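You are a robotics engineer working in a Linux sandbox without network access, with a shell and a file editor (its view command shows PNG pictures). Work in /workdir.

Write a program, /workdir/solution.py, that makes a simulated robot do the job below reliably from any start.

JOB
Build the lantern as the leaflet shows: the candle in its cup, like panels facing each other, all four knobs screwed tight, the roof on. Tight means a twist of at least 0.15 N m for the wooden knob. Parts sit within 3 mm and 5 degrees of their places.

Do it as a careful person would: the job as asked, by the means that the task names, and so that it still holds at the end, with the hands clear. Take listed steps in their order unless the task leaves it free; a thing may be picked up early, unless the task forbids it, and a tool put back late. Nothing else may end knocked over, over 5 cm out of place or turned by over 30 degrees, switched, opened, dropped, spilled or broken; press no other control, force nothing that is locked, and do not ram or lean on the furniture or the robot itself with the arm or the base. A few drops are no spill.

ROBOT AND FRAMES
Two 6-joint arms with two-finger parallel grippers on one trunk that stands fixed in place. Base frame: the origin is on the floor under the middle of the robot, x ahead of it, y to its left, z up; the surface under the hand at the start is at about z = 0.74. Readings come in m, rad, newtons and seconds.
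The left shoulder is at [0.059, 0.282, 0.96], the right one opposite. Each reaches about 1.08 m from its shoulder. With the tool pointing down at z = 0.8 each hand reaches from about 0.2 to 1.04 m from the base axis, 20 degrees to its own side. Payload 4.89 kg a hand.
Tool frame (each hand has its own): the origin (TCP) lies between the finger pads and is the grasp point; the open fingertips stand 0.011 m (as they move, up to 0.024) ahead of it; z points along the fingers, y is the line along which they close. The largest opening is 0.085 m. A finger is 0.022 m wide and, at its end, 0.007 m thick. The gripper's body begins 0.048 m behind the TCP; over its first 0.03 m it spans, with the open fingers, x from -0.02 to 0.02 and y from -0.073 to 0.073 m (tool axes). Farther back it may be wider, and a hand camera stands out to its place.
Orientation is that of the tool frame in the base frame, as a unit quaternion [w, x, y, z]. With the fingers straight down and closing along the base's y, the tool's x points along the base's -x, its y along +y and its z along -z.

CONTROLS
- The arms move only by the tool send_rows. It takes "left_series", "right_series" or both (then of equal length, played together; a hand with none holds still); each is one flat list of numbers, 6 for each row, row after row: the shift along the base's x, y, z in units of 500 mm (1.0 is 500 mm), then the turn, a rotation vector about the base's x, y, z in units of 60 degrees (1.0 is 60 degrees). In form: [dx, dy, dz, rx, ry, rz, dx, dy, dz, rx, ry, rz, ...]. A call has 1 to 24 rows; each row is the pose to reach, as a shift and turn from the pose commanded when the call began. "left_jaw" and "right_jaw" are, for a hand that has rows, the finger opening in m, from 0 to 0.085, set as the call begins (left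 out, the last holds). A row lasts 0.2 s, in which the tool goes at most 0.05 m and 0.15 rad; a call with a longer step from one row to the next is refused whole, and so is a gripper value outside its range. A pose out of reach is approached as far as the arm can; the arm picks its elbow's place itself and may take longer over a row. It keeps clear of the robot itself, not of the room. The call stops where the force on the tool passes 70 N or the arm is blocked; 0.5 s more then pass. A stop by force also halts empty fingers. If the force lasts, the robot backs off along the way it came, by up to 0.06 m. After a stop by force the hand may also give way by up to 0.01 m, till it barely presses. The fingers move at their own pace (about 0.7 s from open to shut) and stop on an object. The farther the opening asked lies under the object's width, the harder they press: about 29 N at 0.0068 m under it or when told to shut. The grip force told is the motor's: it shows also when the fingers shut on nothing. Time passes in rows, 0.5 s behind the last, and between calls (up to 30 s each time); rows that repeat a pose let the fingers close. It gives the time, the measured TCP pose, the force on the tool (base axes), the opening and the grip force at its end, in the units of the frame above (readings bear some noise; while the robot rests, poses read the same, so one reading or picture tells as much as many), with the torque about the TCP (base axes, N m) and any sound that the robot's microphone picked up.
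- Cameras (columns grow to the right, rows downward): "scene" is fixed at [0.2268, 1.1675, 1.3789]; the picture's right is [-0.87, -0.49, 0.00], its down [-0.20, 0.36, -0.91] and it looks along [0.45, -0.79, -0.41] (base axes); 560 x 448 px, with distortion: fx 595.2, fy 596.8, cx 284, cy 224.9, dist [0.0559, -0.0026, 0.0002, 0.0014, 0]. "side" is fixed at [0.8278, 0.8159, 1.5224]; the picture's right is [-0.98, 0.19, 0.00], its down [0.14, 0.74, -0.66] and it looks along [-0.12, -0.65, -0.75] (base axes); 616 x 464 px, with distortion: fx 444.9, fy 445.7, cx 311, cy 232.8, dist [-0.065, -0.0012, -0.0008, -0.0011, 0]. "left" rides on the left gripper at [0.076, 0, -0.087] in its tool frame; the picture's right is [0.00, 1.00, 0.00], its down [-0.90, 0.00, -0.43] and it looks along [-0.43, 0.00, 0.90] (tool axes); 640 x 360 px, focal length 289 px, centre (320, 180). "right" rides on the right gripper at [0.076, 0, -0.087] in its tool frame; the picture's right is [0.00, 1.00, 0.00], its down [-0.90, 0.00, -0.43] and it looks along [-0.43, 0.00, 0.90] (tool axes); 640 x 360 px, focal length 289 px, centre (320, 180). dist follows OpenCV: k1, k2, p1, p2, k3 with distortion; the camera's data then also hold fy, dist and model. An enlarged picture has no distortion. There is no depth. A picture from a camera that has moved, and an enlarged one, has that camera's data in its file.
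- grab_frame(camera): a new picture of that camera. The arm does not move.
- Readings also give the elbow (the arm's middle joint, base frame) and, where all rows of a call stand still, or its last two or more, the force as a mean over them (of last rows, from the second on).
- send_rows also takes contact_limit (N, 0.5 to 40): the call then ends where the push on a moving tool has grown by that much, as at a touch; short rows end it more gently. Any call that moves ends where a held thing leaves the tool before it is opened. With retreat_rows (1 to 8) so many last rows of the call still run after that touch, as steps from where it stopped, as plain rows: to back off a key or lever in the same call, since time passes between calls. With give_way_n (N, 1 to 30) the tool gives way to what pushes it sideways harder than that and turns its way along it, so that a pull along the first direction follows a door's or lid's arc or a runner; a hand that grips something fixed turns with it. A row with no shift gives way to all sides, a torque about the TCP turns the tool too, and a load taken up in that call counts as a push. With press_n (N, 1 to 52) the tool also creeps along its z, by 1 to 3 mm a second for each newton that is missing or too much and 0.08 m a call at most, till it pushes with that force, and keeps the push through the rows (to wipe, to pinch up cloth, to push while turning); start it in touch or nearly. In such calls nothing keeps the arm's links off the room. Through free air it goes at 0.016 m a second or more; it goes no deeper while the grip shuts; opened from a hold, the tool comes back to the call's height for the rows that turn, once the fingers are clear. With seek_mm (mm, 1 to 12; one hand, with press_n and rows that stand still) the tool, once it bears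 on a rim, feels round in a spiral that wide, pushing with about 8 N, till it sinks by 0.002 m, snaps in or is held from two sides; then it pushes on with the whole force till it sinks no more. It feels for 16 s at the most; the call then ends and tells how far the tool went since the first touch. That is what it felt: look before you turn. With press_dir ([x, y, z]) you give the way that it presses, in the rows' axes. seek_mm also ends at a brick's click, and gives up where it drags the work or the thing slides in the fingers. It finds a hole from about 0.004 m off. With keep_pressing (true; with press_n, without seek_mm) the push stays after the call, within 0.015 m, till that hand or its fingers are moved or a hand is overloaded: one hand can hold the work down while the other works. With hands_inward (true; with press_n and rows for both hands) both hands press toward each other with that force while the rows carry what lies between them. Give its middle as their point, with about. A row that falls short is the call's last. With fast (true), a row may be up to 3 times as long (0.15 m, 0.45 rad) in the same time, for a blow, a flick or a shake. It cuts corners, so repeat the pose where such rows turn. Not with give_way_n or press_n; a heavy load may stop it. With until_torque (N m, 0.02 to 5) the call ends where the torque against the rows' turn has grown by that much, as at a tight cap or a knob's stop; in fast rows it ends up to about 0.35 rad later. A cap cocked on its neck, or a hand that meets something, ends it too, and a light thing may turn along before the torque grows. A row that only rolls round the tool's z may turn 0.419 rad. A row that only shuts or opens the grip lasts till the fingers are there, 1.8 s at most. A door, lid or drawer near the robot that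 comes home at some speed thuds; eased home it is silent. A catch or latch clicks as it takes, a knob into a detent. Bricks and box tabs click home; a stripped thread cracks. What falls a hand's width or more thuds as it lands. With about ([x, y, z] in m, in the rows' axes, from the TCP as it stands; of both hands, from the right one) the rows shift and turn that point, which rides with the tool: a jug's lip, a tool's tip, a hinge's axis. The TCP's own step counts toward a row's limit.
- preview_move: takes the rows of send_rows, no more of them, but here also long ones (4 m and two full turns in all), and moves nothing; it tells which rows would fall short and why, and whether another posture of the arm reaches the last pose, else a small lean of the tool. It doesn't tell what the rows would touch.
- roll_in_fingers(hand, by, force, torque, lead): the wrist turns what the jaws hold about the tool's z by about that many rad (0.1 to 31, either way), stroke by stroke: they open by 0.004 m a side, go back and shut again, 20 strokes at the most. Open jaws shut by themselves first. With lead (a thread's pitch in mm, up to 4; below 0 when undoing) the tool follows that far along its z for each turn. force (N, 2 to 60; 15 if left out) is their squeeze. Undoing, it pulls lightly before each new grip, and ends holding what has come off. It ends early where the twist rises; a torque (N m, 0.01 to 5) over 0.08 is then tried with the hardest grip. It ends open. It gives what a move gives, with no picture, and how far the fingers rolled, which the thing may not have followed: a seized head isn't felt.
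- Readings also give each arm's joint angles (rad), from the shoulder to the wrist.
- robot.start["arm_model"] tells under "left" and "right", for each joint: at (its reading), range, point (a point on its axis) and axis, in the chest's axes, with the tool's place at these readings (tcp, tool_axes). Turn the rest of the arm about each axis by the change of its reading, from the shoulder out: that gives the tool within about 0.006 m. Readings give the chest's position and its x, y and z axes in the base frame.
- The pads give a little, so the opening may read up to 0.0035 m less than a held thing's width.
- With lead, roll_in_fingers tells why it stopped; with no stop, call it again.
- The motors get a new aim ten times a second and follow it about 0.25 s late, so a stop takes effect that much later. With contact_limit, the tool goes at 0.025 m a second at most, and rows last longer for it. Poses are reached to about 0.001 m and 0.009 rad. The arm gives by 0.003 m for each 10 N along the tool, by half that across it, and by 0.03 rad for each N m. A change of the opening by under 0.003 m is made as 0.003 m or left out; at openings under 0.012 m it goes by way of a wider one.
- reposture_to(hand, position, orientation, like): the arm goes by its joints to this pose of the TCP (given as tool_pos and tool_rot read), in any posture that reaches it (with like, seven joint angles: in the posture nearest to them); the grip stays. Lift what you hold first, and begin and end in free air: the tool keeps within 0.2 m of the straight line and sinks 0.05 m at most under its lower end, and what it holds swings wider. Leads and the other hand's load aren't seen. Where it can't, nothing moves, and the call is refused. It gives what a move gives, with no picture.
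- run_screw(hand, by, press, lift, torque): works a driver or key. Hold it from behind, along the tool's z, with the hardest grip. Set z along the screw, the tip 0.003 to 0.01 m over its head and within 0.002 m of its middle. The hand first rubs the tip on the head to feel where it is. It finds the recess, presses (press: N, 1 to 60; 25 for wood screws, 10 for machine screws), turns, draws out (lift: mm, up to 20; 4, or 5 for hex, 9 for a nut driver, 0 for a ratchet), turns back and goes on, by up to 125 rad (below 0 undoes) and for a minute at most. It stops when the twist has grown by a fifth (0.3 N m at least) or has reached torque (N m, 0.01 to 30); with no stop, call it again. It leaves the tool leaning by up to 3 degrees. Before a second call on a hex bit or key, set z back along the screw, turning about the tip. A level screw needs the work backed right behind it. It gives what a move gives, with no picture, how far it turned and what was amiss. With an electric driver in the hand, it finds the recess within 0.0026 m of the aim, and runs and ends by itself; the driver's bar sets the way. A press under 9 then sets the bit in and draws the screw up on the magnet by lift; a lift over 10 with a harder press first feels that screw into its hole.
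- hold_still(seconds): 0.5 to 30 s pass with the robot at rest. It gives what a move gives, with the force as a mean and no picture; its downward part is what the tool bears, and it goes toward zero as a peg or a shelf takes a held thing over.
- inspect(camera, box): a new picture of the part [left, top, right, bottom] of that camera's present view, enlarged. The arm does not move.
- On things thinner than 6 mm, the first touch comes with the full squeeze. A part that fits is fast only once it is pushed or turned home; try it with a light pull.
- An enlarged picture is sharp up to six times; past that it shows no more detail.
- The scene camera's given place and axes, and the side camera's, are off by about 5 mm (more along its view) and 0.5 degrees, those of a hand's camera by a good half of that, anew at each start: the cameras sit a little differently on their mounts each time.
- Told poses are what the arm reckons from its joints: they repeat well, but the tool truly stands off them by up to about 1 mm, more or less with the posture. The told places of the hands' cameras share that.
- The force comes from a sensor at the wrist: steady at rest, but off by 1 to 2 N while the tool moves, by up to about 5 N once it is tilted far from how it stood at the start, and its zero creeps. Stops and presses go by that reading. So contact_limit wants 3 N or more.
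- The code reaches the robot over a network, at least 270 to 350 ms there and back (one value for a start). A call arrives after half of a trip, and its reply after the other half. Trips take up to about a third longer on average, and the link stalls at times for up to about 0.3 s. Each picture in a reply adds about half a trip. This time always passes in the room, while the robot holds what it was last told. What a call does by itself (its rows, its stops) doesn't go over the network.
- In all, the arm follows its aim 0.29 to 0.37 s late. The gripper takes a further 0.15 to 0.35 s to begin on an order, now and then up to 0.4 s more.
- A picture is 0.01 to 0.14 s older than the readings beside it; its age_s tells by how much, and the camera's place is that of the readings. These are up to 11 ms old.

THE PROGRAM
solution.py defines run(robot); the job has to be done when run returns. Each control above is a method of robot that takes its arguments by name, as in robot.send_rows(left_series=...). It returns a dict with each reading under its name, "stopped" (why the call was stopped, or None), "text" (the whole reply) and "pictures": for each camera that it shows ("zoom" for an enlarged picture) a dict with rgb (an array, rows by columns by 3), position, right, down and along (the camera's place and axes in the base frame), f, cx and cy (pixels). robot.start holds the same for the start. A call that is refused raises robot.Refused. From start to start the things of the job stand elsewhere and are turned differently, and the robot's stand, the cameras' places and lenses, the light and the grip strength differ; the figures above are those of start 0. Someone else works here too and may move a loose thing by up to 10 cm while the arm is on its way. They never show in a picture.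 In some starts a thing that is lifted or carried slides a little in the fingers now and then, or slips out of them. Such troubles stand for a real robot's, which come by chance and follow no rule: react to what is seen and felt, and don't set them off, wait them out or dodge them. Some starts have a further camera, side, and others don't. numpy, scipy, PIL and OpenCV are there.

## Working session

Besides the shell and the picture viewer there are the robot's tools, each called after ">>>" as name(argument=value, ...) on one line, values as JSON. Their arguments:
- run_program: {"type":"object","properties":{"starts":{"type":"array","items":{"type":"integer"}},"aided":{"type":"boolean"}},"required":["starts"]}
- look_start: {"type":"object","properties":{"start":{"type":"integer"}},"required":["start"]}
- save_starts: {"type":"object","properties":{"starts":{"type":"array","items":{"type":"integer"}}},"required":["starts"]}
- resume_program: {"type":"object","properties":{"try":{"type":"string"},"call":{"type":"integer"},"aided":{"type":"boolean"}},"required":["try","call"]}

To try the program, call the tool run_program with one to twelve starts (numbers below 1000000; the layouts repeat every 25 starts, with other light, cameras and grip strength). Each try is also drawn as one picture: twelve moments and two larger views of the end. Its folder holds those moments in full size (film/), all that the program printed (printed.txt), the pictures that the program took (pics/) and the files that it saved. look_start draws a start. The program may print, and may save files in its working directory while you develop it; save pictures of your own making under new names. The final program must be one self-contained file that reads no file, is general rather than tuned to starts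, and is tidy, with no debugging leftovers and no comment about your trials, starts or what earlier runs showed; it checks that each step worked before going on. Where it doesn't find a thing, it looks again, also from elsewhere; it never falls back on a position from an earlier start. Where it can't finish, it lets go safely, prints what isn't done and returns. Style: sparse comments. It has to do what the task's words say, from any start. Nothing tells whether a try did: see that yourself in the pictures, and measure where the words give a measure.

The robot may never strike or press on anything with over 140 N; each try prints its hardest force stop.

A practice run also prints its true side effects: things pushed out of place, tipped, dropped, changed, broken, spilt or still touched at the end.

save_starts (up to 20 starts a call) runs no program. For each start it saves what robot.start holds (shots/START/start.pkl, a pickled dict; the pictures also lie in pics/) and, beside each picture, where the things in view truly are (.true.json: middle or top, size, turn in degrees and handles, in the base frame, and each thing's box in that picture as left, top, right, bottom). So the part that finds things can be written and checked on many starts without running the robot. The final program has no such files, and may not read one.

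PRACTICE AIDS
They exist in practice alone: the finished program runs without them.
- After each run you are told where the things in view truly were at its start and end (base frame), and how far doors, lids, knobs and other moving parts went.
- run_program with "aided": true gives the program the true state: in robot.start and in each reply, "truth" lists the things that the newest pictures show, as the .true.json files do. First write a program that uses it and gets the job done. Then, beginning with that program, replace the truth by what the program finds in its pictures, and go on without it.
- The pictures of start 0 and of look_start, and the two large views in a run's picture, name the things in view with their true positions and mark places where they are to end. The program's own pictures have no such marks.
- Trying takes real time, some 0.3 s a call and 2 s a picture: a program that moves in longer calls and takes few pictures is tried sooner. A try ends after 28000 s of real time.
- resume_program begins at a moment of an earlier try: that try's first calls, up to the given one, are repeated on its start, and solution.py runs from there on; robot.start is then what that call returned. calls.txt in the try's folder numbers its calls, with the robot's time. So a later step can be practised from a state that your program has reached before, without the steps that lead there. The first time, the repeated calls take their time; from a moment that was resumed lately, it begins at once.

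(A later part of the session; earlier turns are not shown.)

```bash
cd /workdir; cat src/g_job.py
```

```text
# ---------------------------------------------------------------- the job

PARKING = np.array([0.45, 0.42, 1.1])
# Where the left hand looks from: x, y, its turn and its forward tilt in degrees.
LOOKOUTS = ((0.62, 0.40, 0, 0), (0.80, 0.50, -70, 0), (0.80, 0.30, -70, 0), (0.77, 0.10, -70, 0), (0.78, 0.12, 0, 35),
            (0.77, 0.05, 70, 0), (0.80, 0.25, 70, 0), (0.82, 0.45, 70, 0), (0.80, 0.42, -20, 35))
SLID = np.array([0.004, 0.002, 0.008, 0.01, 0.01, 0.02])
SWUNG = np.array([0.008, 0.002, 0.008, 0.02, 0.08, 0.02])
IN_PLACE = np.array([0.001, 0.001, 0.0006, 0.002, 0.002, 0.01])
SEATED = np.array([0.002, 0.002, 0.003, 0.01, 0.01, 0.05])
TIGHT, THREAD_PITCH, KNOB_HOLD = 0.25, 1.0, 0.031
SURE, LIKELY = 0.36, 0.26
SETBACKS = 4
UPRIGHT = np.array([rot_z(turn * DEG) for turn in range(0, 360, 15)])

POST_FOOT = BOARD - 4
FRAME_FOOT = POST_FOOT + POST_LENGTH
FRAME_TOP = FRAME_FOOT + FRAME_HEIGHT
SIDES = [rot_z(k * np.pi / 2) @ site(0, RODS[0, 1], BOARD) for k in range(4)]
# For each kind, in the leaflet's order: its seats in the base's frame, how far above a seat (mm) it meets a rim,
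# and the kind that it fits into.
Step = collections.namedtuple("Step", "seats rims host")
STEPS = {CUP: Step([site(z=BOARD - 4)], [4], BASE),
         CANDLE: Step([site(z=BOARD)], [14], CUP),
         POST: Step([site(x, y, POST_FOOT) for x, y in RODS], [ROD_TOP - POST_FOOT, 4], BASE),
         ARCHED: Step(SIDES, [FRAME_FOOT - BOARD], POST),
         CROSSED: Step(SIDES, [FRAME_FOOT - BOARD], POST),
         FRAME: Step([site(z=FRAME_FOOT)], [ROD_TOP - FRAME_FOOT], BASE),
         KNOB: Step([site(x, y, FRAME_TOP) for x, y in RODS], [ROD_TOP - FRAME_TOP], BASE),
         ROOF: Step([site(z=FRAME_TOP - 7)], [7], FRAME)}
PROBES = sorted(box(range(-2, 3), range(-2, 3), [0]) * MM, key=norm)[:13]
GROOVE_PROBES = box([0], (0, 0.5, -0.5, 1, -1), [0]) * MM


def leeway(rim):
    """How far a part's height may be misjudged before it is unclear on which side of a rim it is."""
    return np.clip(0.6 * rim, 2.4 * MM, 7.5 * MM)


class GivingUp(Exception):
    """The job cannot be finished."""


class Builder:
    def __init__(self, robot):
        self.robot = robot
        self.hands = [Hand(robot, name) for name in HANDS]
        self.calibrated = set()
        self.scene = Scene()
        self.rounds = -1
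        self.last_seen = []

    # ------------------------------------------------ getting about

    def park(self, hand):
        goal = shift(*PARKING * hand.mirror) @ DOWN
        if norm(goal[:3, 3] - hand.pose[:3, 3]) > 0.02:
            self.drive(hand, goal)

    def drive(self, hand, goal, jaw=None):
        load = (hand.held.shape, hand.grip) if hand.held else None
        opening = hand.opening if jaw is None else max(jaw, hand.opening)
        poses = self.scene.route(hand, hand.pose, goal, opening, self.scene.bodies(hand.held), load,
                                 careful=bool(load))
        if not poses:
            raise Trouble(f"the {hand.name} hand finds no clear way")
        hand.move(poses, jaw=jaw)

    def travel(self, hand, goal, jaw=None):
        for other in self.hands:
            if other is not hand:
                self.park(other)
        self.drive(hand, goal, jaw)

    # ------------------------------------------------ looking

    def look_round(self, sway):
        views = []
        for hand in self.hands:
            for x, y, turn, tilt in LOOKOUTS:
                self.travel(hand, shift(x - 0.02 * abs(sway), y * hand.side, 1.05)
                            @ rot_z((turn + 25 * sway) * hand.side * DEG) @ rot_y(-tilt * DEG) @ DOWN, WIDE_OPEN)
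                views.append(hand.look())
                if hand not in self.calibrated and hand.calibrate():
                    self.calibrated.add(hand)
        return views

    def survey(self):
        """Finds the base and everything that is not built in yet."""
        for _ in range(3):
            self.rounds += 1
            missing = self.take_stock(Survey(self.look_round((self.rounds + 1) % 3 - 1)))
            if not missing:
                return
            print("Not found yet:", ", ".join(missing))
        for kind in (BASE, RACK, self.due()):
            if kind and not self.scene.loose(kind):
                raise GivingUp(f"the {kind.name} cannot be found")

    def due(self):
        return next((kind for kind in STEPS if len(self.scene.built(kind)) < kind.count), None)

    def take_stock(self, survey):
        """Rebuilds the scene from a survey; gives the names of what is missing."""
        scene = self.scene
        scene.corners = survey.corners if scene.corners is None else scene.corners
        self.last_seen += scene.loose(*STEPS)
        built = scene.built(*STEPS)
        scene.things = scene.all(LEAFLET, RACK) + (scene.all(BASE) + built if built else [])
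        if built:
            views = clear_views(survey.views, scene.base.pose[:3, 3], [], 12) or survey.views
            self.measure_lantern(views[::-1][:8], 0.11, 45 * DEG, least=0.2)
        kinds = LEAFLET, BASE, RACK, ARCHED, CROSSED, FRAME, ROOF, CUP, POST, CANDLE, KNOB
        for look, least in ((self.standing, SURE), (self.on_lantern, SURE), (self.toppled, SURE), (self.perched, LIKELY)):
            for kind in filter(scene.lacks, kinds):
                found, survey.candidates[kind] = survey.candidates[kind] + look(survey, kind), []
                for merit, thing in sorted(found, key=lambda pair: -pair[0]):
                    if scene.lacks(kind) and scene.has_room_for(thing):
                        if merit > least:
                            scene.things.append(thing)
                        else:
                            survey.candidates[kind].append((merit, thing))
                        if merit > 0.1: dbg('  found', kind.name, thing.pose, look.__name__, round(merit, 2))  # dbg
        for candle in scene.loose(CANDLE):
            if candle.fallen:
                candle.pose = flame_first(survey.views, candle.pose, scene.bodies(candle))
        missing = list(filter(scene.lacks, kinds))
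        self.last_seen = [thing for thing in self.last_seen if thing.kind in missing]
        return [kind.name for kind in missing]

    def standing(self, survey, kind):
        """Things that may be of this kind and stand as at the start, each with its score."""
        scene = self.scene
        if kind is RACK:
            return [(np.mean([0] + [merit for merit, _ in self.panels_in(survey, fit.pose)]) + 0.1, Thing(kind, fit.pose))
                    for fit in survey.search(FULL_RACK, FULL_RACK.upright, scene.bodies(), 6)]
        if kind in PANELS:
            return [pair for rack in scene.all(RACK) for pair in self.panels_in(survey, rack.pose) if pair[1].kind is kind]
        return [(fit.score, Thing(kind, fit.pose))
                for fit in survey.search(kind, kind.upright, scene.bodies(), 3 + 2 * scene.lacks(kind))]

    def on_lantern(self, survey, kind):
        """The same for the open seats, if it is this kind's turn."""
        scene, found = self.scene, []
        if scene.all(BASE) and kind is self.due():
            for seat in self.open_seats(kind)[::len(kind.turns)]:
                views = clear_views(survey.views, (scene.base.pose @ seat)[:3, 3] + kind.shape.height * UP, []) or survey.views
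                fit, seated = self.fit_seat(views, kind, seat, scene.bodies())
                thing = Thing(kind, fit.pose, PERCHED)
                if seated or kind is KNOB:
                    scene.seat(thing, seat, fit.pose)
                found.append((score(views, kind, fit, scene.bodies()) - 0.08, thing))
        return found

    def toppled(self, survey, kind):
        """The same for things that have fallen on the table."""
        ways = [(kind, kind.upright), (FLAT[kind], FLAT[kind].tipped)] if kind in PANELS else [(kind, kind.tipped)]
        return [(fit.score, Thing(form, fit.pose))
                for form, rests in ways for fit in survey.search(form, rests, self.scene.bodies(), 6)]

    def perched(self, survey, kind):
        """The same for things that have come to rest on others, near where they were last or may be now."""
        hints = [lost for lost in self.last_seen[::-1] if lost.kind is kind
                 and all(norm(lost.pose[:3, 3] - twin.pose[:3, 3]) > 0.01 for twin in self.scene.all(kind))][:1]
        hints += [thing for _, thing in survey.candidates[kind] if hints and thing.spread is RESTING][:1]
        return [(fit.score, Thing(form, fit.pose, PERCHED)) for hint in hints for form in {kind, FLAT.get(kind, kind)}
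                for fit in survey.search_near(form, apply(hint.pose, hint.shape.middle), self.scene.bodies())]

    def panels_in(self, survey, rack):
        """For each slot of a rack, the panel that suits it best and its score."""
        found = []
        for slot in SLOTS:
            others = [body for body in self.scene.bodies() if body[0] is not ARCHED.shape and body[0] is not RACK.shape]
            others += [(RACK.shape, rack)] + [(ARCHED.shape, rack @ other) for other in SLOTS if other is not slot]
            views = clear_views(survey.views, (rack @ slot @ site(z=PANEL_HEIGHT))[:3, 3], others)
            if views:
                fit = locate(views, ARCHED.shape, rack @ slot, 3 * MM, 0, others)
                match, kind = max(((colour_match(views, kind, fit.pose, others), kind) for kind in PANELS),
                                  key=lambda pair: pair[0])
                dbg('  slot', kind.name, fit.pose, round(fit.quality, 2), round(match, 2))  # dbg
                found.append((1.25 * fit.quality * np.sqrt(match), Thing(kind, fit.pose)))
        return found

    def surroundings(self, *without):
        """All that may hide something, held things included."""
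        return (self.scene.bodies(*without, *(hand.held for hand in self.hands))
                + [(hand.held.shape, hand.pose @ hand.grip) for hand in self.hands if hand.held])

    def measure(self, views, thing, reach=6 * MM, swing=4 * DEG):
        """Finds a thing anew near where it was; tells how far it was off."""
        others = self.surroundings(thing)
        swing *= bool(thing.shape.period) or thing.fallen
        fit = locate(views, thing.shape, thing.pose, reach, swing, others, thing.spread)
        for T, swing in thing.lookalikes():
            rival = locate(views, thing.shape, T, reach, swing, others, thing.spread)
            dbg('  flipped', round(fit.quality, 2), round(rival.quality, 2))  # dbg
            fit = rival if rival.quality > 1.08 * fit.quality else fit
        change = offset(thing.pose, fit.pose)
        dbg('  measure', thing.kind.name, fit.pose, change, 'q %.2f n %d' % (fit.quality, fit.count))  # dbg
        dbg_draw('measure', views, [(thing.shape, fit.pose)], others)  # dbg
        if fit.quality < (0.3 if norm(change[:3]) < 2.5 * MM else 0.45) or fit.count < 25:
            raise Trouble(f"the {thing.kind.name} is not where it was")
        self.scene.put(thing, fit.pose)
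        return norm(change[:3]) + norm(change[3:]) * max(0.04, thing.shape.radius)

    def measure_lantern(self, views, reach=5 * MM, swing=2 * DEG, slack=0.0, least=0.28):
        """Finds the base anew, with all that is built on it; a shift under slack is put down to a poor view."""
        scene = self.scene
        parts = scene.built(FRAME, KNOB, ROOF) or scene.built(*STEPS)
        whole = joined([(BASE.shape, np.eye(4))] + [(part.shape, part.seat) for part in parts])
        others = self.surroundings(scene.base, *parts)
        upright = shift(*scene.base.pose[:2, 3], TABLE) @ rot_z(heading(scene.base.pose))
        fit = locate(views, whole, upright, reach, swing, others)
        change = norm(fit.pose[:2, 3] - upright[:2, 3])
        dbg('  lantern', fit.pose, offset(scene.base.pose, fit.pose), 'q %.2f n %d' % (fit.quality, fit.count))  # dbg
        dbg_draw('lantern', views, [(whole, fit.pose)], others)  # dbg
        if fit.quality < least + 0.1 * (change > 2.5 * MM) or fit.count < 25:
            raise Trouble("the lantern is not where it was")
        if change > slack:
            scene.put(scene.base, fit.pose)

    def measure_grip(self, hand, views):
        """Finds how the held thing sits in the fingers."""
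        thing, views = hand.held, [view.in_tool() for view in views]
        slid = [Fit(views, thing.shape, shift(x * MM, 0, z * MM) @ hand.grip, SLID, reach=1.2 * MM, prior=hand.grip)
                for x in (-2.3, 0, 2.3) for z in range(-12, 13, 2)]
        fit = max(slid, key=lambda fit: fit.quality - 0.04 * (norm(offset(hand.grip, fit.pose)[:3]) > 2.5 * MM))
        swings = [rot_y(angle * DEG) @ hand.grip for angle in range(-20, 21, 2)]
        swung = best_guess(views, thing.shape, swings, grid(14 * MM, MM, (1, 0, 0), (0, 0, 1)), MM, [])[0]
        swung = Fit(views, thing.shape, swung, SWUNG)
        if swung.quality > 1.15 * fit.quality:
            fit = swung
        dbg('  grip', thing.kind.name, offset(hand.grip, fit.pose), 'q %.2f %.2f n %d' % (fit.quality, swung.quality, fit.count))  # dbg
        dbg_draw('grip', views[::-1], [(thing.shape, fit.pose)], [])  # dbg
        if fit.quality > 0.25:
            hand.grip = fit.pose

    # ------------------------------------------------ taking and setting down

    def close_in(self, hand, thing, grasp, opening):
        """Goes over a thing and looks at it; tells whether it lies as was thought."""
        self.travel(hand, self.scene.standoff(hand, thing, grasp), opening)
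        view, swing = hand.look(), 4 * DEG
        if thing.kind is KNOB:
            view, swing = hand.close_up(view, apply(thing.pose, thing.shape.vertices)), thing.shape.period / 2
        return self.measure([view], thing, swing=swing) < 4 * MM

    def take(self, hand, thing, grasp, lift=LIFT):
        goal = thing.pose @ grasp
        hand.follow(line(hand.pose, goal, 0.01), contact_limit=6)
        if norm(hand.pose[:3, 3] - goal[:3, 3]) > 5 * MM:
            raise Trouble(f"the fingers met something on their way to the {thing.kind.name}")
        hand.set_jaw(0)
        dbg('  width', hand.opening)  # dbg
        if not -4.5 * MM < hand.opening - thing.form.width < (5 if thing.fallen else 2.5) * MM:
            raise Trouble(f"the fingers did not get the {thing.kind.name}")
        hand.held, hand.grip = thing, inv(hand.pose) @ thing.pose
        centred = inv(grasp)
        hand.grip = moved(hand.grip, offset(hand.grip, centred) * [0, 1, 0, 1, 0, 1])
        hand.move(line(hand.pose, raised(hand.pose, lift), 0.008))

    def release(self, hand, rise):
        thing = hand.held
        self.scene.put(thing, hand.pose @ hand.grip)
        hand.held = None
        hand.set_jaw(thing.form.width + 0.009)
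        if thing.form is not thing.kind:
            hand.move(line(hand.pose, hand.pose @ shift(z=-0.016), 0.005))
        hand.move(line(hand.pose, hand.pulled_in(raised(hand.pose, rise)), 0.02))

    def set_down(self, hand, target, anyhow=False):
        """Puts the held thing on the table, or a panel back into the rack; anyhow lets go even where it rests too high."""
< truncated lines 275-346 >
...  self.take(hand, base, grasp, 0.008)
                hand.move([raised(T @ grasp, 0.008) for T in subdivided(poses, 0.008)])
                hand.move(line(hand.pose, poses[-1] @ grasp, 0.002))
                self.release(hand, 0.07)
                scene.put(base, poses[-1])
                self.measure_lantern([hand.look()], 0.03, 20 * DEG, least=0.25)

    # ------------------------------------------------ building in

    def open_seats(self, kind):
        seats = STEPS[kind].seats
        rivals = self.scene.built(*(PANELS if kind in PANELS else [kind]))
        free = [S for S in seats if all(norm(S[:2, 3] - other.seat[:2, 3]) > 0.02 for other in rivals)]
        if kind in PANELS:
            for twin in self.scene.built(kind):
                free = [S for S in free if norm(S[:2, 3] + twin.seat[:2, 3]) < 0.02]
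        return [S @ turn for S in free for turn in kind.turns]

    def hover(self, kind):
        return (STEPS[kind].rims[0] + 26) * MM

    def plan_building(self, thing):
        targets = [self.scene.base.pose @ seat for seat in self.open_seats(thing.kind)]
        return self.scene.plan(self.hands, thing, targets, self.hover(thing.kind), upright=thing.kind is KNOB)

    def build_in(self, kind):
        """Takes one more part of this kind to its seat, by way of the table where one move won't do."""
        scene = self.scene
        loose = sorted(scene.loose(kind), key=lambda t: min(norm(t.pose[:2, 3] - h.shoulder[:2]) for h in self.hands))
        if not loose:
            raise Trouble(f"no {kind.name} is found")
        thing = loose[0]
        thing.moves += 1
        if thing.moves > 5:
            raise Trouble(f"the {kind.name} cannot be brought to the lantern")
        rehearsal = kind is FRAME and thing.spread is RESTING and self.plan_building(thing)
        if rehearsal:
            # The held frame hides the lantern from the hand's camera.
            self.travel(rehearsal.hand, raised(rehearsal.target @ rehearsal.grasp, rehearsal.hover))
            self.measure_lantern([rehearsal.hand.look()])
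        plan = self.carry(thing, lambda: self.plan_righting(thing) if thing.fallen else (
            self.plan_building(thing) or self.plan_aside(thing, then=lambda: self.plan_building(thing))))
        if lowest(thing.shape, plan.target) < TABLE + 0.01:
            thing.spread = RESTING
            self.set_down(plan.hand, plan.target)
        else:
            self.insert(plan.hand, inv(scene.base.pose) @ plan.target)

    def aim(self, hand, seat):
        """Looks at the held part and at what it fits into; gives the pose where the part is to sit, or None."""
        scene, thing = self.scene, hand.held
        step = STEPS[thing.kind]
        hand.move([hand.pose])
        wide = hand.look()
        rim, held = raised(scene.base.pose @ seat, step.rims[0] * MM), hand.pose @ hand.grip
        foot = thing.shape.vertices * [1, 1, 0]
        near = [hand.close_up(wide, np.vstack([apply(rim, foot), apply(held, thing.shape.vertices)]))]
        if thing.kind in PANELS:
            corner = foot[norm(apply(held, foot) - wide.camera[:3, 3]).argmin()] + square(0.04, 0)
            near.append(hand.close_up(wide, np.vstack([apply(rim, corner), apply(held, corner)])))
        self.measure_grip(hand, near)
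        self.measure_lantern([wide], slack=3.5 * MM * (thing.kind is FRAME))
        if thing.kind is KNOB:
            expected = scene.base.pose @ seat
            fit = locate(near, STUB, expected, 4 * MM, 0, [(thing.shape, hand.pose @ hand.grip)], IN_PLACE)
            dbg('  near', offset(expected, fit.pose), 'q %.2f n %d' % (fit.quality, fit.count))  # dbg
            dbg_draw('near', near, [(STUB, fit.pose)], [])  # dbg
            least = 0.5 if norm(offset(expected, fit.pose)[:2]) < 1.5 * MM else 0.62
            return fit.pose if fit.quality > least and fit.count > 40 else None
        hosts = [scene.base] if step.host is BASE else [
            part for part in scene.built(step.host) if norm(part.seat[:2, 3] - seat[:2, 3]) < 0.08]
        shape = joined([(host.shape, inv(scene.base.pose) @ host.pose) for host in hosts])
        fit = Fit(near, shape, scene.base.pose, IN_PLACE, self.surroundings(*hosts), 1.2 * MM)
        dbg('  near', offset(scene.base.pose @ seat, fit.pose @ seat), 'q %.2f n %d' % (fit.quality, fit.count))  # dbg
        dbg_draw('near', near[::-1], [(shape, fit.pose)], self.surroundings(*hosts))  # dbg
        return (fit.pose if fit.quality > 0.3 else scene.base.pose) @ seat

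    def pass_rim(self, hand, target, rim):
        """Lowers the held part past a rim, trying a step to each side where it bears on it; tells whether it is in."""
        def height():
            return (hand.pose @ hand.grip)[2, 3] - target[2, 3]

        def over(probe, level):
            return (target[:3, 3] + level * UP + hand.pose[:3, :3] @ probe * [1, 1, 0]
                    - hand.pose[:3, :3] @ hand.grip[:3, 3])

        level = rim + 3 * MM
        for probe in GROOVE_PROBES if hand.held.kind in PANELS else PROBES:
            if height() < level - MM:
                hand.creep(hand.pose[:3, 3] + (level - height()) * UP, 2 * MM, 15)
            hand.creep(over(probe, level), 6 * MM, 9)
            dbg('  over', offset(target, hand.pose @ hand.grip))  # dbg
            hand.creep(over(probe, rim - 11 * MM), limit=6)
            dbg('  probe', probe / MM, 'below rim %.1f' % ((rim - height()) / MM), 'ok' if height() < rim - leeway(rim) else 'no')  # dbg
            if height() < rim - leeway(rim):
                return True
            level = max(height(), rim) + 3.5 * MM
        return False

    def lower(self, hand, target, limit):
        """Lowers the held part straight down till it is borne; gives its height over the target."""
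        for step, above in ((6 * MM, 5 * MM), (MM, -8 * MM)):
            drop = (hand.pose @ hand.grip)[2, 3] - target[2, 3] - above
            if drop > 0 and not hand.creep(hand.pose[:3, 3] - drop * UP, step, limit):
                break
        dbg('  lowered', offset(target, hand.pose @ hand.grip))  # dbg
        return (hand.pose @ hand.grip)[2, 3] - target[2, 3]

    def slide_in(self, hand, target, rims):
        """Brings the held part past the rims and down to the target, easing it where it jams; tells whether it is home."""
        free = hand.force
        if not all(self.pass_rim(hand, target, rim * MM) for rim in rims):
            return False
        if rims and rims[-1] < 8:
            return True
        least, stuck = np.inf, 0
        while stuck < 4:
            height = self.lower(hand, target, 7 + 3 * stuck)
            if height < (8 if stuck else 3) * MM:
                return True
            stuck = 1 + stuck * (height > least - 4 * MM)
            least = min(least, height)
            push = (hand.force - free) * [1, 1, 0]
            hand.creep(hand.pose[:3, 3] + 2 * MM * UP + (norm(push) > 1.2) * MM * push / max(norm(push), 1), limit=20)
        return False

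    def insert(self, hand, seat):
        scene, thing = self.scene, hand.held
        kind, hover = thing.kind, self.hover(thing.kind)
        for twist in (0, 0.4, -0.4, 0, 0.7, -0.7):
            self.travel(hand, raised(scene.base.pose @ seat @ inv(hand.grip), hover))
            target = self.aim(hand, seat)
            if target is None:
                hover += 4 * MM
                continue
            if kind is KNOB:
                self.screw(hand, target)
                break
            target = target @ rot_z(twist * DEG)
            if not kind.shape.period:
                target = target @ rot_z(heading(inv(target) @ hand.pose @ hand.grip))
            hand.square_up(target @ inv(hand.grip))
            if self.slide_in(hand, target, STEPS[kind].rims):
                self.release(hand, 0.05)
                break
            self.withdraw(hand, target[2, 3] + hover - (hand.pose @ hand.grip)[2, 3])
        else:
            raise Trouble(f"the {kind.name} does not go in")
        self.check_seat(hand, thing, seat)

    def screw(self, hand, target):
        """Sets the held knob on its rod and turns it down till it is tight."""
        tip = raised(target, STEPS[KNOB].rims[0] * MM)
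        for level in (12 * MM, 5 * MM):
            hand.creep(tip[:3, 3] + level * UP - hand.pose[:3, :3] @ hand.grip[:3, 3], 6 * MM)
        self.lower(hand, tip, 4)
        knob, hand.held = hand.held, None
        self.scene.put(knob, target)
        self.tighten(hand, knob)

    def tighten(self, hand, knob):
        """Turns the knob between the fingers till the wrist feels the twist, setting the hand square on it in between."""
        start = hand.pose
        for turn in (10, 31, 31, 31, 31):
            hand.note(self.robot.roll_in_fingers(hand=hand.name, by=turn, force=15, torque=TIGHT, lead=THREAD_PITCH))
            dbg(hand, 'roll', offset(knob.pose, hand.pose)[:3].round(4))  # dbg
            slipping = re.search(r"about ([0-9.]+) N m", hand.stopped or "")
            knob.tight = float(slipping[1]) >= 0.8 * TIGHT if slipping else "twist" in (hand.stopped or "")
            if knob.tight or hand.opening < KNOB.width / 2:
                break
            hand.move(line(hand.pose, shift(*knob.pose[:3, 3] + KNOB_HOLD * UP) @ rot_z(heading(hand.pose @ DOWN)) @ DOWN))
        hand.move(line(hand.pose, raised(hand.pose, 0.04), 0.02))
        hand.move(line(hand.pose, raised(start, 0.045)))
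        if not knob.tight:
            raise Trouble("a knob does not get tight")

    def retighten(self, knob):
        def grasps():
            return [(hand, shift(*knob.pose[:3, 3] + KNOB_HOLD * UP) @ rot_z(turn * DEG) @ DOWN)
                    for hand in self.hands for turn in (0, 90, -90)]

        choice = np.argmin([hand.strain(raised(T, 0.04)) for hand, T in grasps()])
        hand, T = grasps()[choice]
        self.travel(hand, hand.pulled_in(raised(T, 0.04)), KNOB.width + 0.014)
        self.measure_lantern([hand.look()])
        hand.move(line(hand.pose, grasps()[choice][1], 0.01), contact_limit=6)
        self.tighten(hand, knob)

    def fit_seat(self, views, kind, seat, others):
        """Looks for a part at a seat; gives the fit, and whether it shows the part sitting there."""
        target, rim = self.scene.base.pose @ seat, STEPS[kind].rims[-1] * MM
        swing = kind.shape.period / 2 * (kind is KNOB)
        fit, high = (locate(views, kind.shape, raised(target, up), 2 * MM, swing, others, SEATED) for up in (0, min(rim, 0.015)))
        fit = high if high.quality > 1.1 * fit.quality else fit
        error = offset(target, fit.pose)
        dbg('  check', kind.name, error, 'q %.2f %.2f n %d' % (fit.quality, high.quality, fit.count))  # dbg
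        dbg_draw('check', views[::-1], [(kind.shape, fit.pose)], others)  # dbg
        return fit, (fit.quality > 0.4 and fit.count > 20 and norm(error[:2]) < 3 * MM and error[2] < leeway(rim)
                     and norm(error[3:5]) < 3 * DEG)

    def check_seat(self, hand, thing, seat):
        """Looks whether a part that was let go sits in its place, in doubt from other sides too."""
        scene, above, views = self.scene, hand.pose, []
        for turn in (0, 50, -50):
            goal = hand.pulled_in(moved(above, [0, 0, 0.02, 0, 0, turn * DEG]))
            if turn and np.isfinite(hand.strain(goal)):
                self.travel(hand, goal)
            wide = hand.look()
            views.append(hand.close_up(wide, apply(scene.base.pose @ seat, thing.shape.vertices)))
            thing.seat = seat
            try:
                self.measure_lantern([wide])
            finally:
                thing.seat = None
            fit, seated = self.fit_seat(views, thing.kind, seat, self.surroundings(thing))
            if seated:
                return scene.seat(thing, seat, fit.pose)
        raise Trouble(f"the {thing.kind.name} does not sit in its place")

    # ------------------------------------------------ the whole

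    def withdraw(self, hand, height):
        if height > 0:
            hand.follow(line(hand.pose, hand.pulled_in(raised(hand.pose, height)), 0.01), contact_limit=20)

    def recover(self):
        """Leaves both hands empty and above everything; what is held goes back to where it was taken from."""
        for hand in self.hands:
            if hand.held and hand.held.kind is BASE:
                hand.follow(line(hand.pose, raised(hand.pose, -0.004), 0.002))
                hand.held = None
            if hand.held:
                self.withdraw(hand, CRUISE - lowest(hand.held.shape, hand.pose @ hand.grip))
                self.set_down(hand, hand.held.pose, anyhow=True)
            elif lowest(fingers(0), hand.pose) < CRUISE:
                hand.set_jaw(hand.opening + 0.01)
                self.withdraw(hand, CRUISE - lowest(fingers(0), hand.pose))

    def stand_clear(self):
        """Lets go and parks both hands; what cannot be taken back is lowered onto what lies under it."""
            self.recover()
        for hand in self.hands:
                if hand.held:
                    self.lower(hand, shift(z=TABLE), 5)
                    self.release(hand, 0.05)
                self.park(hand)

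    def build(self):
        self.survey()
        if not self.scene.built(POST):
            self.position_base()
        for knob in self.scene.built(KNOB):
            if not knob.tight:
                self.retighten(knob)
        while self.due():
            self.build_in(self.due())

    def work(self):
        """Builds on after each setback from what a new survey shows, as long as that leads anywhere."""
        setbacks = 0
        while setbacks < SETBACKS:
            done = len(self.scene.built(*STEPS))
            try:
                self.recover()
                self.build()
                break
            except GivingUp as reason:
                print("Giving up:", reason)
                break
            except Exception as trouble:
                print("Setback:", trouble)
                dbg('SETBACK', trouble if isinstance(trouble, Trouble) else traceback.format_exc())  # dbg
                setbacks = 1 + setbacks * (len(self.scene.built(*STEPS)) == done)
        self.stand_clear()
        self.report()

    def report(self):
        shortfalls = [(f"{kind.name}: not built in", kind.count - len(self.scene.built(kind))) for kind in STEPS]
        shortfalls.append(("knob: not tight", sum(not knob.tight for knob in self.scene.built(KNOB))))
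        undone = [f"{what} ({count})" for what, count in shortfalls if count]
        print("Not done - " + "; ".join(undone) if undone else "The lantern is built.")


def run(robot):
    return dbg_run(Builder(robot))  # dbg
    Builder(robot).work()
```

```bash
cd /workdir; cat /tmp/t68.py /tmp/t68b.py; cat dev/mockfall.py; cat exp/inj2.py
```

```text
exec(open('/workdir/dev/restock.py').read().split("if __name__")[0])
b=Builder(Robot()); dbg_restore(b,pickle.load(open('/workdir/runs/029_start68/state0310.pkl','rb')))
t=[t for t in b.scene.loose(CROSSED) if t.fallen][0]; t.form=FLAT[CROSSED]; t.spread=PERCHED
t0=time.time(); p=b.plan_righting(t); print(_fmt(t.pose),p and (_fmt(t.pose@p.grasp),p.opening,p.cost,_fmt(p.target@p.grasp)),time.time()-t0)
b=Builder(Robot()); dbg_restore(b,pickle.load(open('/workdir/runs/029_start73/state0159.pkl','rb')))
t=[t for t in b.scene.loose(POST) if t.fallen][0]
t0=time.time(); p=b.plan_righting(t); print(_fmt(t.pose),p and (_fmt(t.pose@p.grasp),p.opening,p.cost,_fmt(p.target@p.grasp)),time.time()-t0)
exec(open('/workdir/dev/restock.py').read().split("if __name__")[0])
for kind in PANELS:
  F=FLAT[kind]; T=shift(0.7,0.2,TABLE)@F.tipped[0][0]
  for tilt in (0,15,30,37.5,45,52.5):
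    row=[]
    for g,c in zip(F.grasps,F.costs):
        P=T@g
        if c%0.3<0.05 or c%0.3>0.29:
          if abs(np.arccos(-P[2,2])/DEG-tilt)<1 and g[0,3]>0 and (P[0,2]>=-1e-6) and P[1,1]*1>0:
            o=[min(gap(gripper(w),raised(P,h),F.shape,T) for h in (0,0.004,0.008,0.012))*1000 for w in (32,26)]
            row.append('b%d low%.1f own %.1f %.1f'%(round(c/0.3),(lowest(gripper(26),P)-TABLE)*1000,*o))
    print(kind.name,tilt,*sorted(row),sep=' | ')
"""mockfall.py layouts... : at each kind's turn, try random fallen poses of it and see whether it gets built in"""
exec(open('/workdir/dev/mock.py').read().split("if __name__")[0])
Builder.measure=lambda s,v,t,*a,**k:(_D.update(w=t.form.width),0)[1]
verbose='-v' in sys.argv
log=[]
def dbg(*a):
    if a[0]=='plan':
        log.append(a)
        if verbose: print('    ',*map(_fmt,a))
N=int(os.environ.get('N',2)); ONLY=os.environ.get('ONLY')
for s in [int(a) for a in sys.argv[1:] if a!='-v']:
    b=layout(s); KNOB.count=len(b.scene.all(KNOB)); dice=np.random.default_rng(s)
    b.position_base()
    for kind in STEPS:
        form=FLAT.get(kind,kind)
        for r,(rest,_) in enumerate(form.tipped):
            if ONLY and not kind.name.startswith(ONLY): continue
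            for k in range(N):
                saved=[(t,t.pose,t.seat,t.form,t.moves,t.spread) for t in b.scene.things]; hs=[(h.pose,h.opening) for h in b.hands]
                t=b.scene.loose(kind)[0]; a=t.pose[:3,3]; c=b.scene.base.pose[:3,3]
                for _ in range(1000):
                    p=a+(c-a)*dice.random()+dice.normal(size=3)*0.06; T=shift(p[0],p[1],TABLE)@rot_z(dice.random()*6.28)@rest
                    if all(gap(form.shape,T,*o)>0 for o in b.scene.bodies(t)) and b.scene.room_at(p,[])>0.02: break
                t.pose,t.form=T,form; room=min(gap(form.shape,T,*o) for o in b.scene.bodies(t))
                n=len(b.scene.built(kind)); t0=time.time(); log.clear(); res='ok'
                keep=b.scene.loose
                b.scene.loose=lambda *k,t=t:[t]
                try:
                    while len(b.scene.built(kind))==n: b.build_in(kind)
                except (Trouble,AssertionError) as e: res='FAIL '+str(e)
                del b.scene.loose
                print(s,kind.name,r,_fmt(T),'dir %.0f'%(np.arctan2(T[1,2],T[0,2])/DEG),'room %.0f'%(room*1000),'reach %.2f'%min(norm(T[:2,3]-h.shoulder[:2]) for h in b.hands),res,'moves',len(log),'cpu %.0f'%(time.time()-t0),flush=True)
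                for t,*v in saved: t.pose,t.seat,t.form,t.moves,t.spread=v
                for h,(p,o) in zip(b.hands,hs): h.pose,h.opening,h.held=p,o,None
        while len(b.scene.built(kind))<kind.count: b.build_in(kind)
INJECT = {
 52: [('top frame', 1, -0.04, 0, 0), ('roof', 1, -0.03, 0, 0)],
 53: [('arched panel', 2, -0.03, 0, 0), ('knob', 3, -0.01, 0, 0)],
 54: [('crossed panel', 1, -0.02, 0, 0), ('knob', 1, 0.5, 50, 90)],
 58: [('top frame', 1, -0.015, 0, 0), ('knob', 2, -0.02, 0, 0)],
 59: [('post', 3, -0.015, 0, 0), ('roof', 1, 0.4, 20, 0)],
 60: [('arched panel', 1, 0.5, 0, 0), ('roof', 1, -0.015, 0, 0)],
 63: [('cup', 1, -0.015, 0, 0), ('candle', 1, 0.4, 0, 0)],
 64: [('post', 4, -0.05, 0, 0), ('top frame', 1, -0.09, 0, 0)],
 65: [('crossed panel', 2, -0.06, 0, 0), ('roof', 1, -0.06, 0, 0)],
}
```

```bash
cd /workdir; sed -n 270,350p src/g_job.py; cat src/e_arm.py; ls exp; cat exp/inj1.py exp/tipping.py
```

```text
            hand.move(line(hand.pose, hand.pose @ shift(z=-0.016), 0.005))
        hand.move(line(hand.pose, hand.pulled_in(raised(hand.pose, rise)), 0.02))

    def set_down(self, hand, target, anyhow=False):
        """Puts the held thing on the table, or a panel back into the rack; anyhow lets go even where it rests too high."""
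        thing = hand.held
        rims = [RACK_DEPTH] if thing.kind in PANELS and lowest(thing.shape, target) > TABLE + 3 * MM else []
        self.travel(hand, hand.pulled_in(raised(target @ inv(hand.grip), 0.03 + sum(rims) * MM)))
        self.measure_grip(hand, [hand.look()])
        hand.move(line(hand.pose, raised(target @ inv(hand.grip), 0.022 + sum(rims) * MM), 0.008, 0.04))
        hand.square_up(target @ inv(hand.grip))
        if not self.slide_in(hand, target, rims) and not anyhow:
            raise Trouble(f"the {thing.kind.name} does not come to rest as it should")
        self.release(hand, 0.05)
        self.scene.put(thing, target)
        if not thing.fallen:
            thing.form = thing.kind

    def carry(self, thing, planner):
        """Picks a thing up by the planner's choice, planning anew if a close look shows it lying otherwise."""
        for _ in range(4):
            plan = planner()
            if not plan:
                raise Trouble(f"no way is clear to move the {thing.kind.name}")
            dbg('plan', thing.kind.name, plan.hand.name, thing.pose @ plan.grasp, '->', plan.target @ plan.grasp, round(plan.cost, 2))  # dbg
            if self.close_in(plan.hand, thing, plan.grasp, plan.opening):
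                self.take(plan.hand, thing, plan.grasp)
                return plan
        raise Trouble(f"the {thing.kind.name} is not seen clearly")

    def plan_aside(self, thing, keep_out=(), then=None, rests=UPRIGHT):
        """A transfer to one of the rests at a free place on the table, from which the next transfer can be planned."""
        scene, start = self.scene, thing.pose
        for spot in scene.free_spots(thing, rests[0], self.hands, keep_out):
            plan = scene.plan(self.hands, thing, shift(*spot) @ rests, 0.03, patience=100)
            if plan and then:
                thing.pose = plan.target
                plan = then() and plan
                thing.pose = start
            if plan:
                return plan
        return None

    def plan_righting(self, thing):
        """A transfer that stands a fallen thing up, or else one that lays it ready for that."""
        def standing_up():
            x, y, _ = apply(thing.pose, thing.shape.middle)
            return self.scene.plan(self.hands, thing, shift(x, y, TABLE) @ UPRIGHT, 0.03, patience=50)

        lying = thing.form.tipped[0][0] @ thing.form.turns
        ways = [(None, UPRIGHT)] + [(standing_up, rot_z(turn * DEG) @ lying) for turn in (0, 180, 45, -45, 90, -90)]
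        poses = [thing.pose] + [thing.end_for_end()] * (thing.form in (POST, FLAT[CROSSED]))
        for (then, rests), thing.pose in itertools.product(ways, poses):
            plan = self.plan_aside(thing, then=then, rests=rests)
            if plan:
                return plan
        return None

    # ------------------------------------------------ the base

    def position_base(self):
        """Draws the base to where both hands can work on it, clearing its way first."""
        scene = self.scene
        for _ in range(20):
            base = scene.base
            if scene.stretch(self.hands, np.r_[base.pose[:2, 3], heading(base.pose)]) < 0.6:
                return
            pull = scene.plan_base(self.hands)
            if not pull:
                return
            hand, grasp, poses, way, blockers = pull
            dbg('base', hand.name, base.pose @ grasp, poses[0], poses[-1], way[-1], [b.kind.name for b in blockers])  # dbg
            if blockers:
                plan = self.carry(blockers[0], lambda: self.plan_aside(blockers[0], [(base.shape, T) for T in way]))
                self.set_down(plan.hand, plan.target)
            elif self.close_in(hand, base, grasp, 0.022):
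                self.take(hand, base, grasp, 0.008)
                hand.move([raised(T @ grasp, 0.008) for T in subdivided(poses, 0.008)])
                hand.move(line(hand.pose, poses[-1] @ grasp, 0.002))
                self.release(hand, 0.07)
                scene.put(base, poses[-1])


# ---------------------------------------------------------------- the arms

SHOULDER = np.array([0.06, 0.42, 0.96])
UPPER_ARM, FOREARM, SIDESTEP, WRIST, TOOL = 0.425, 0.392, 0.134, 0.1, 0.2418
DOWN = rot_y(np.pi)
ROW_UNITS = np.array([0.5] * 3 + [60 * DEG] * 3)
WIDE_OPEN = 0.085
TURN_STEP = 0.5 * DEG


class Trouble(Exception):
    """Things are not as they were thought to be."""


class Arm:
    """The geometry of one arm, with the elbow up."""

    def __init__(self, name):
        self.name = name
        self.side = 1 if name == "left" else -1
        self.mirror = np.array([1, self.side, 1])
        self.shoulder = SHOULDER * self.mirror

    def joints(self, T):
        x, z, position = (T[..., :3, k] * self.mirror for k in (0, 2, 3))
        wrist = position - TOOL * z - SHOULDER
        swing = np.arctan2(wrist[..., 1], wrist[..., 0]) + np.arcsin(SIDESTEP / norm(wrist[..., :2]).clip(SIDESTEP))
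        ahead = np.stack([np.cos(swing), np.sin(swing), 0 * swing], -1)
        across = np.cross(UP, ahead)
        link = np.cross(z, across)
        link /= norm(link).clip(1e-9)[..., None]
        out, up = dot(wrist - WRIST * link, ahead), (wrist - WRIST * link)[..., 2]
        elbow = np.arccos(((out ** 2 + up ** 2 - UPPER_ARM ** 2 - FOREARM ** 2) / (2 * UPPER_ARM * FOREARM)).clip(-1, 1))
        lift = np.arctan2(out, up) - np.arctan2(FOREARM * np.sin(elbow), UPPER_ARM + FOREARM * np.cos(elbow))
        return np.stack([swing, lift, elbow, np.arctan2(-link[..., 2], dot(link, ahead)),
                         np.arccos(-dot(z, across).clip(-1, 1)),
                         np.arctan2(-dot(x, np.cross(link, z)), -dot(x, link))], -1)

    def forward(self, joints):
        """The tool's pose, and points along the forearm and wrist."""
        swing, lift, elbow, pitch, bend, roll = joints
        ahead = np.array([np.cos(swing), np.sin(swing), 0])
        across = np.cross(UP, ahead)
        link = np.cos(pitch) * ahead - np.sin(pitch) * UP
        z = np.sin(bend) * np.cross(across, link) - np.cos(bend) * across
        x = -np.cos(roll) * link - np.sin(roll) * np.cross(link, z)
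        steps = [SHOULDER + UPPER_ARM * (np.sin(lift) * ahead + np.cos(lift) * UP)]
        steps += [FOREARM / 8 * (np.sin(lift + elbow) * ahead + np.cos(lift + elbow) * UP)] * 8
        steps += [-SIDESTEP / 3 * across] * 3 + [WRIST / 2 * link] * 2
        points = np.cumsum(steps, axis=0) * self.mirror
        x, z = x * self.mirror, z * self.mirror
        T = np.eye(4)
        T[:3] = np.c_[x, np.cross(z, x), z, points[-1] + TOOL * z]
        return T, points

    def strain(self, T):
        """0 where a pose is easy, about 1 at the end of a joint's range, infinite beyond."""
        _, _, elbow, _, bend, roll = np.moveaxis(self.joints(T), -1, 0)
        strain = ((35 - elbow / DEG).clip(0) / 24) ** 2 + ((np.abs(roll) - 2.0).clip(0) / 1.2) ** 2
        return np.where((elbow > 10 * DEG) & (np.abs(roll) < 2.97) & (np.sin(bend) > 0.35), strain, np.inf)

    def pulled_in(self, T):
        """The pose, drawn toward the shoulder as far as it takes to reach it."""
        inward = (self.shoulder - T[:3, 3]) * [1, 1, 0]
        options = np.array([shift(*(k * 4 * MM * inward / norm(inward))) @ T for k in range(60)])
        return options[np.argmax(self.joints(options)[:, 2] > 14 * DEG)]

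    def sweep(self, A, B):
        """Poses on the way from A (left out) to B, with the joints turning evenly."""
        a, b = self.joints(A), self.joints(B)
        count = int(max(norm(B[:3, 3] - A[:3, 3]) / 0.04, np.abs(b - a).max() / 0.12)) + 1
        while True:
            poses = [self.forward(a + (b - a) * k / count)[0] for k in range(count + 1)]
            if max(norm(offset(P, Q).reshape(2, 3) / [[0.042], [0.125]]).max() for P, Q in zip(poses, poses[1:])) <= 1:
                return poses[1:]
            count += 1 + count // 8


class Hand(Arm):
    """An arm with its gripper and camera; grip is the held thing's pose in the tool frame."""

    def __init__(self, robot, name):
        super().__init__(name)
        self.robot = robot
        self.mount = MOUNT.copy()
        self.held = self.grip = None
        self.note(robot.start)

    def note(self, reply):
        w, x, y, z = reply[f"{self.name}_tool_rot"]
        self.pose = pose(reply[f"{self.name}_tool_pos"], Rotation.from_quat([x, y, z, w]).as_rotvec())
        self.opening = reply[f"{self.name}_grip_width"]
        self.force = np.array(reply[f"{self.name}_force"])
        self.torque = np.array(reply[f"{self.name}_ft_torque"])
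        self.stopped = reply["stopped"]
        if self.held and self.opening < self.held.form.width - min(5 * MM, 0.7 * self.held.form.width):
            lost, self.held = self.held, None
            lost.pose = self.pose @ self.grip
            raise Trouble(f"the {lost.kind.name} slipped out of the fingers")
        return reply

    def follow(self, poses, jaw=None, **options):
        """Moves through the poses; tells whether it got to the end without a stop."""
        if jaw is not None:
            options[f"{self.name}_jaw"] = float(np.clip(jaw, 0, WIDE_OPEN))
        for k in range(0, len(poses), 22):
            rows = np.ravel([offset(self.pose, T) / ROW_UNITS for T in poses[k:k + 22]])
            self.note(self.robot.send_rows(**{f"{self.name}_series": rows.tolist()}, **options))
            dbg(self, 'rows', len(poses[k:k + 22]), options, poses[k:k + 22][-1])  # dbg
            if self.stopped:
                return False
        return True

    def move(self, poses, **options):
        if not self.follow(poses, **options):
            raise Trouble(f"the {self.name} hand was stopped ({self.stopped})")

    def snapped(self, T):
        """The arm only takes whole millimetre steps along the tool's axes: the nearest such place to T's."""
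        return self.pose @ shift(*np.round(apply(inv(self.pose), T[:3, 3]) / MM) * MM)

    def creep(self, position, step=MM, limit=6):
        """Shifts the tool straight to a position in whole steps; tells whether it got there untouched."""
        poses = [self.snapped(T) for T in line(shift(*self.pose[:3, 3]), shift(*position), 1.01 * step)]
        return self.follow(poses, contact_limit=limit)

    def square_up(self, goal):
        """Turns the tool as in goal, in the whole steps that the arm takes."""
        for _ in range(2):
            turn = np.round(offset(np.eye(4), inv(self.pose) @ goal)[3:] / TURN_STEP * 0.9) * TURN_STEP
            if turn.any():
                level = self.pose @ pose(turn=turn)
                self.move(line(self.pose, level, turn=0.04) + [level])

    def set_jaw(self, opening):
        self.follow([self.pose], jaw=opening)

    def view(self, picture):
        return View(picture, self.mount, self.opening)

    def look(self):
        view = self.view(self.robot.grab_frame(camera=self.name)["pictures"][self.name])
        self.pose = view.tool
        return view

    def enlarge(self, box):
        return self.view(self.robot.inspect(camera=self.name, box=[int(v) for v in box])["pictures"]["zoom"])

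    def close_up(self, wide, points):
        """An enlarged picture of these points, from where the wide view was just taken."""
        pixels = wide.project(points).clip(0, wide.size)
        middle, half = (pixels.max(0) + pixels.min(0)) / 2, np.ptp(pixels, axis=0) / 2 + 8
        half = wide.size * np.clip((half / wide.size).max(), 1 / 10, 1 / 2)
        middle = middle.clip(half, wide.size - half)
        return self.enlarge([*(middle - half), *(middle + half)])

    def calibrate(self):
        """Finds the camera's true place from its view of the open fingers; tells whether that worked."""
        group = fit_pads([self.enlarge(box) for box in ((50, 205, 290, 340), (350, 205, 590, 340))])
        dbg('calibrate', self.name, group[0][0].quality)  # dbg
        if group[0][0].quality > 0.65:
            calibrate(self.mount, [group])
        return group[0][0].quality > 0.65
inj1.py
inj2.py
lean.py
mis.py
resurvey.py
seek.py
stop_top.py
tight.py
tipping.py
INJECT = {
 25: [('post', 1, 0.5, 30, 0), ('knob', 1, 0.5, 50, 90)],
 26: [('candle', 1, 0.5, 40, 90), ('arched panel', 1, 0.5, 0, 0)],
 27: [('crossed panel', 1, 0.5, 20, 0), ('roof', 1, 0.5, 0, 0)],
 28: [('cup', 1, 0.5, 0, 0), ('top frame', 1, 0.5, 0, 0), ('knob', 2, 0.5, 0, 0)],
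 29: [('post', 2, -0.03, 0, 0), ('knob', 3, -0.01, 0, 0)],
 31: [('arched panel', 2, -0.03, 0, 0), ('roof', 1, -0.03, 0, 0)],
 33: [('cup', 1, -0.03, 0, 0), ('candle', 1, -0.03, 0, 0), ('top frame', 1, -0.04, 0, 0)],
}
def _tip(b, t, rest):
    dice = np.random.default_rng(int(re.search(r'start(\d+)', os.getcwd())[1]) + int(t.pose[0, 3] * 1e4))
    def planner():
        for a in dice.permutation(12) * 30:
            p = b.plan_aside(t, rests=rot_z(a * DEG) @ rest @ t.form.turns)
            if p: return p
    plan = b.carry(t, planner); b.set_down(plan.hand, plan.target); dbg('TIPPED', t.kind.name, t.pose)
def _build(b):
    b.survey()
    near = lambda kind: sorted(b.scene.loose(kind), key=lambda t: min(norm(t.pose[:2, 3] - h.shoulder[:2]) for h in b.hands))
    if not _D.get('tipped'):
        _D['tipped'] = True
        A, B = near(KNOB)[:2]
        for t, k in ((A, 0), (A, 1), (B, 0), (near(CANDLE)[0], 0)):
            try: _tip(b, t, t.form.tipped[k][0])
            except Trouble as e: dbg('TIP FAILED', e); b.recover()
        raise Trouble('tipped')
    for t in sorted(near(KNOB)[:3] + near(CANDLE), key=lambda t: not t.fallen):
        dbg_state(b)
        for k in range(4):
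            plan = b.carry(t, lambda: b.plan_righting(t) if t.fallen else b.plan_aside(t))
            was = t.fallen
            b.set_down(plan.hand, plan.target); dbg('SET', t.kind.name, t.pose, t.fallen)
            if not was: break
Builder.build = _build
```

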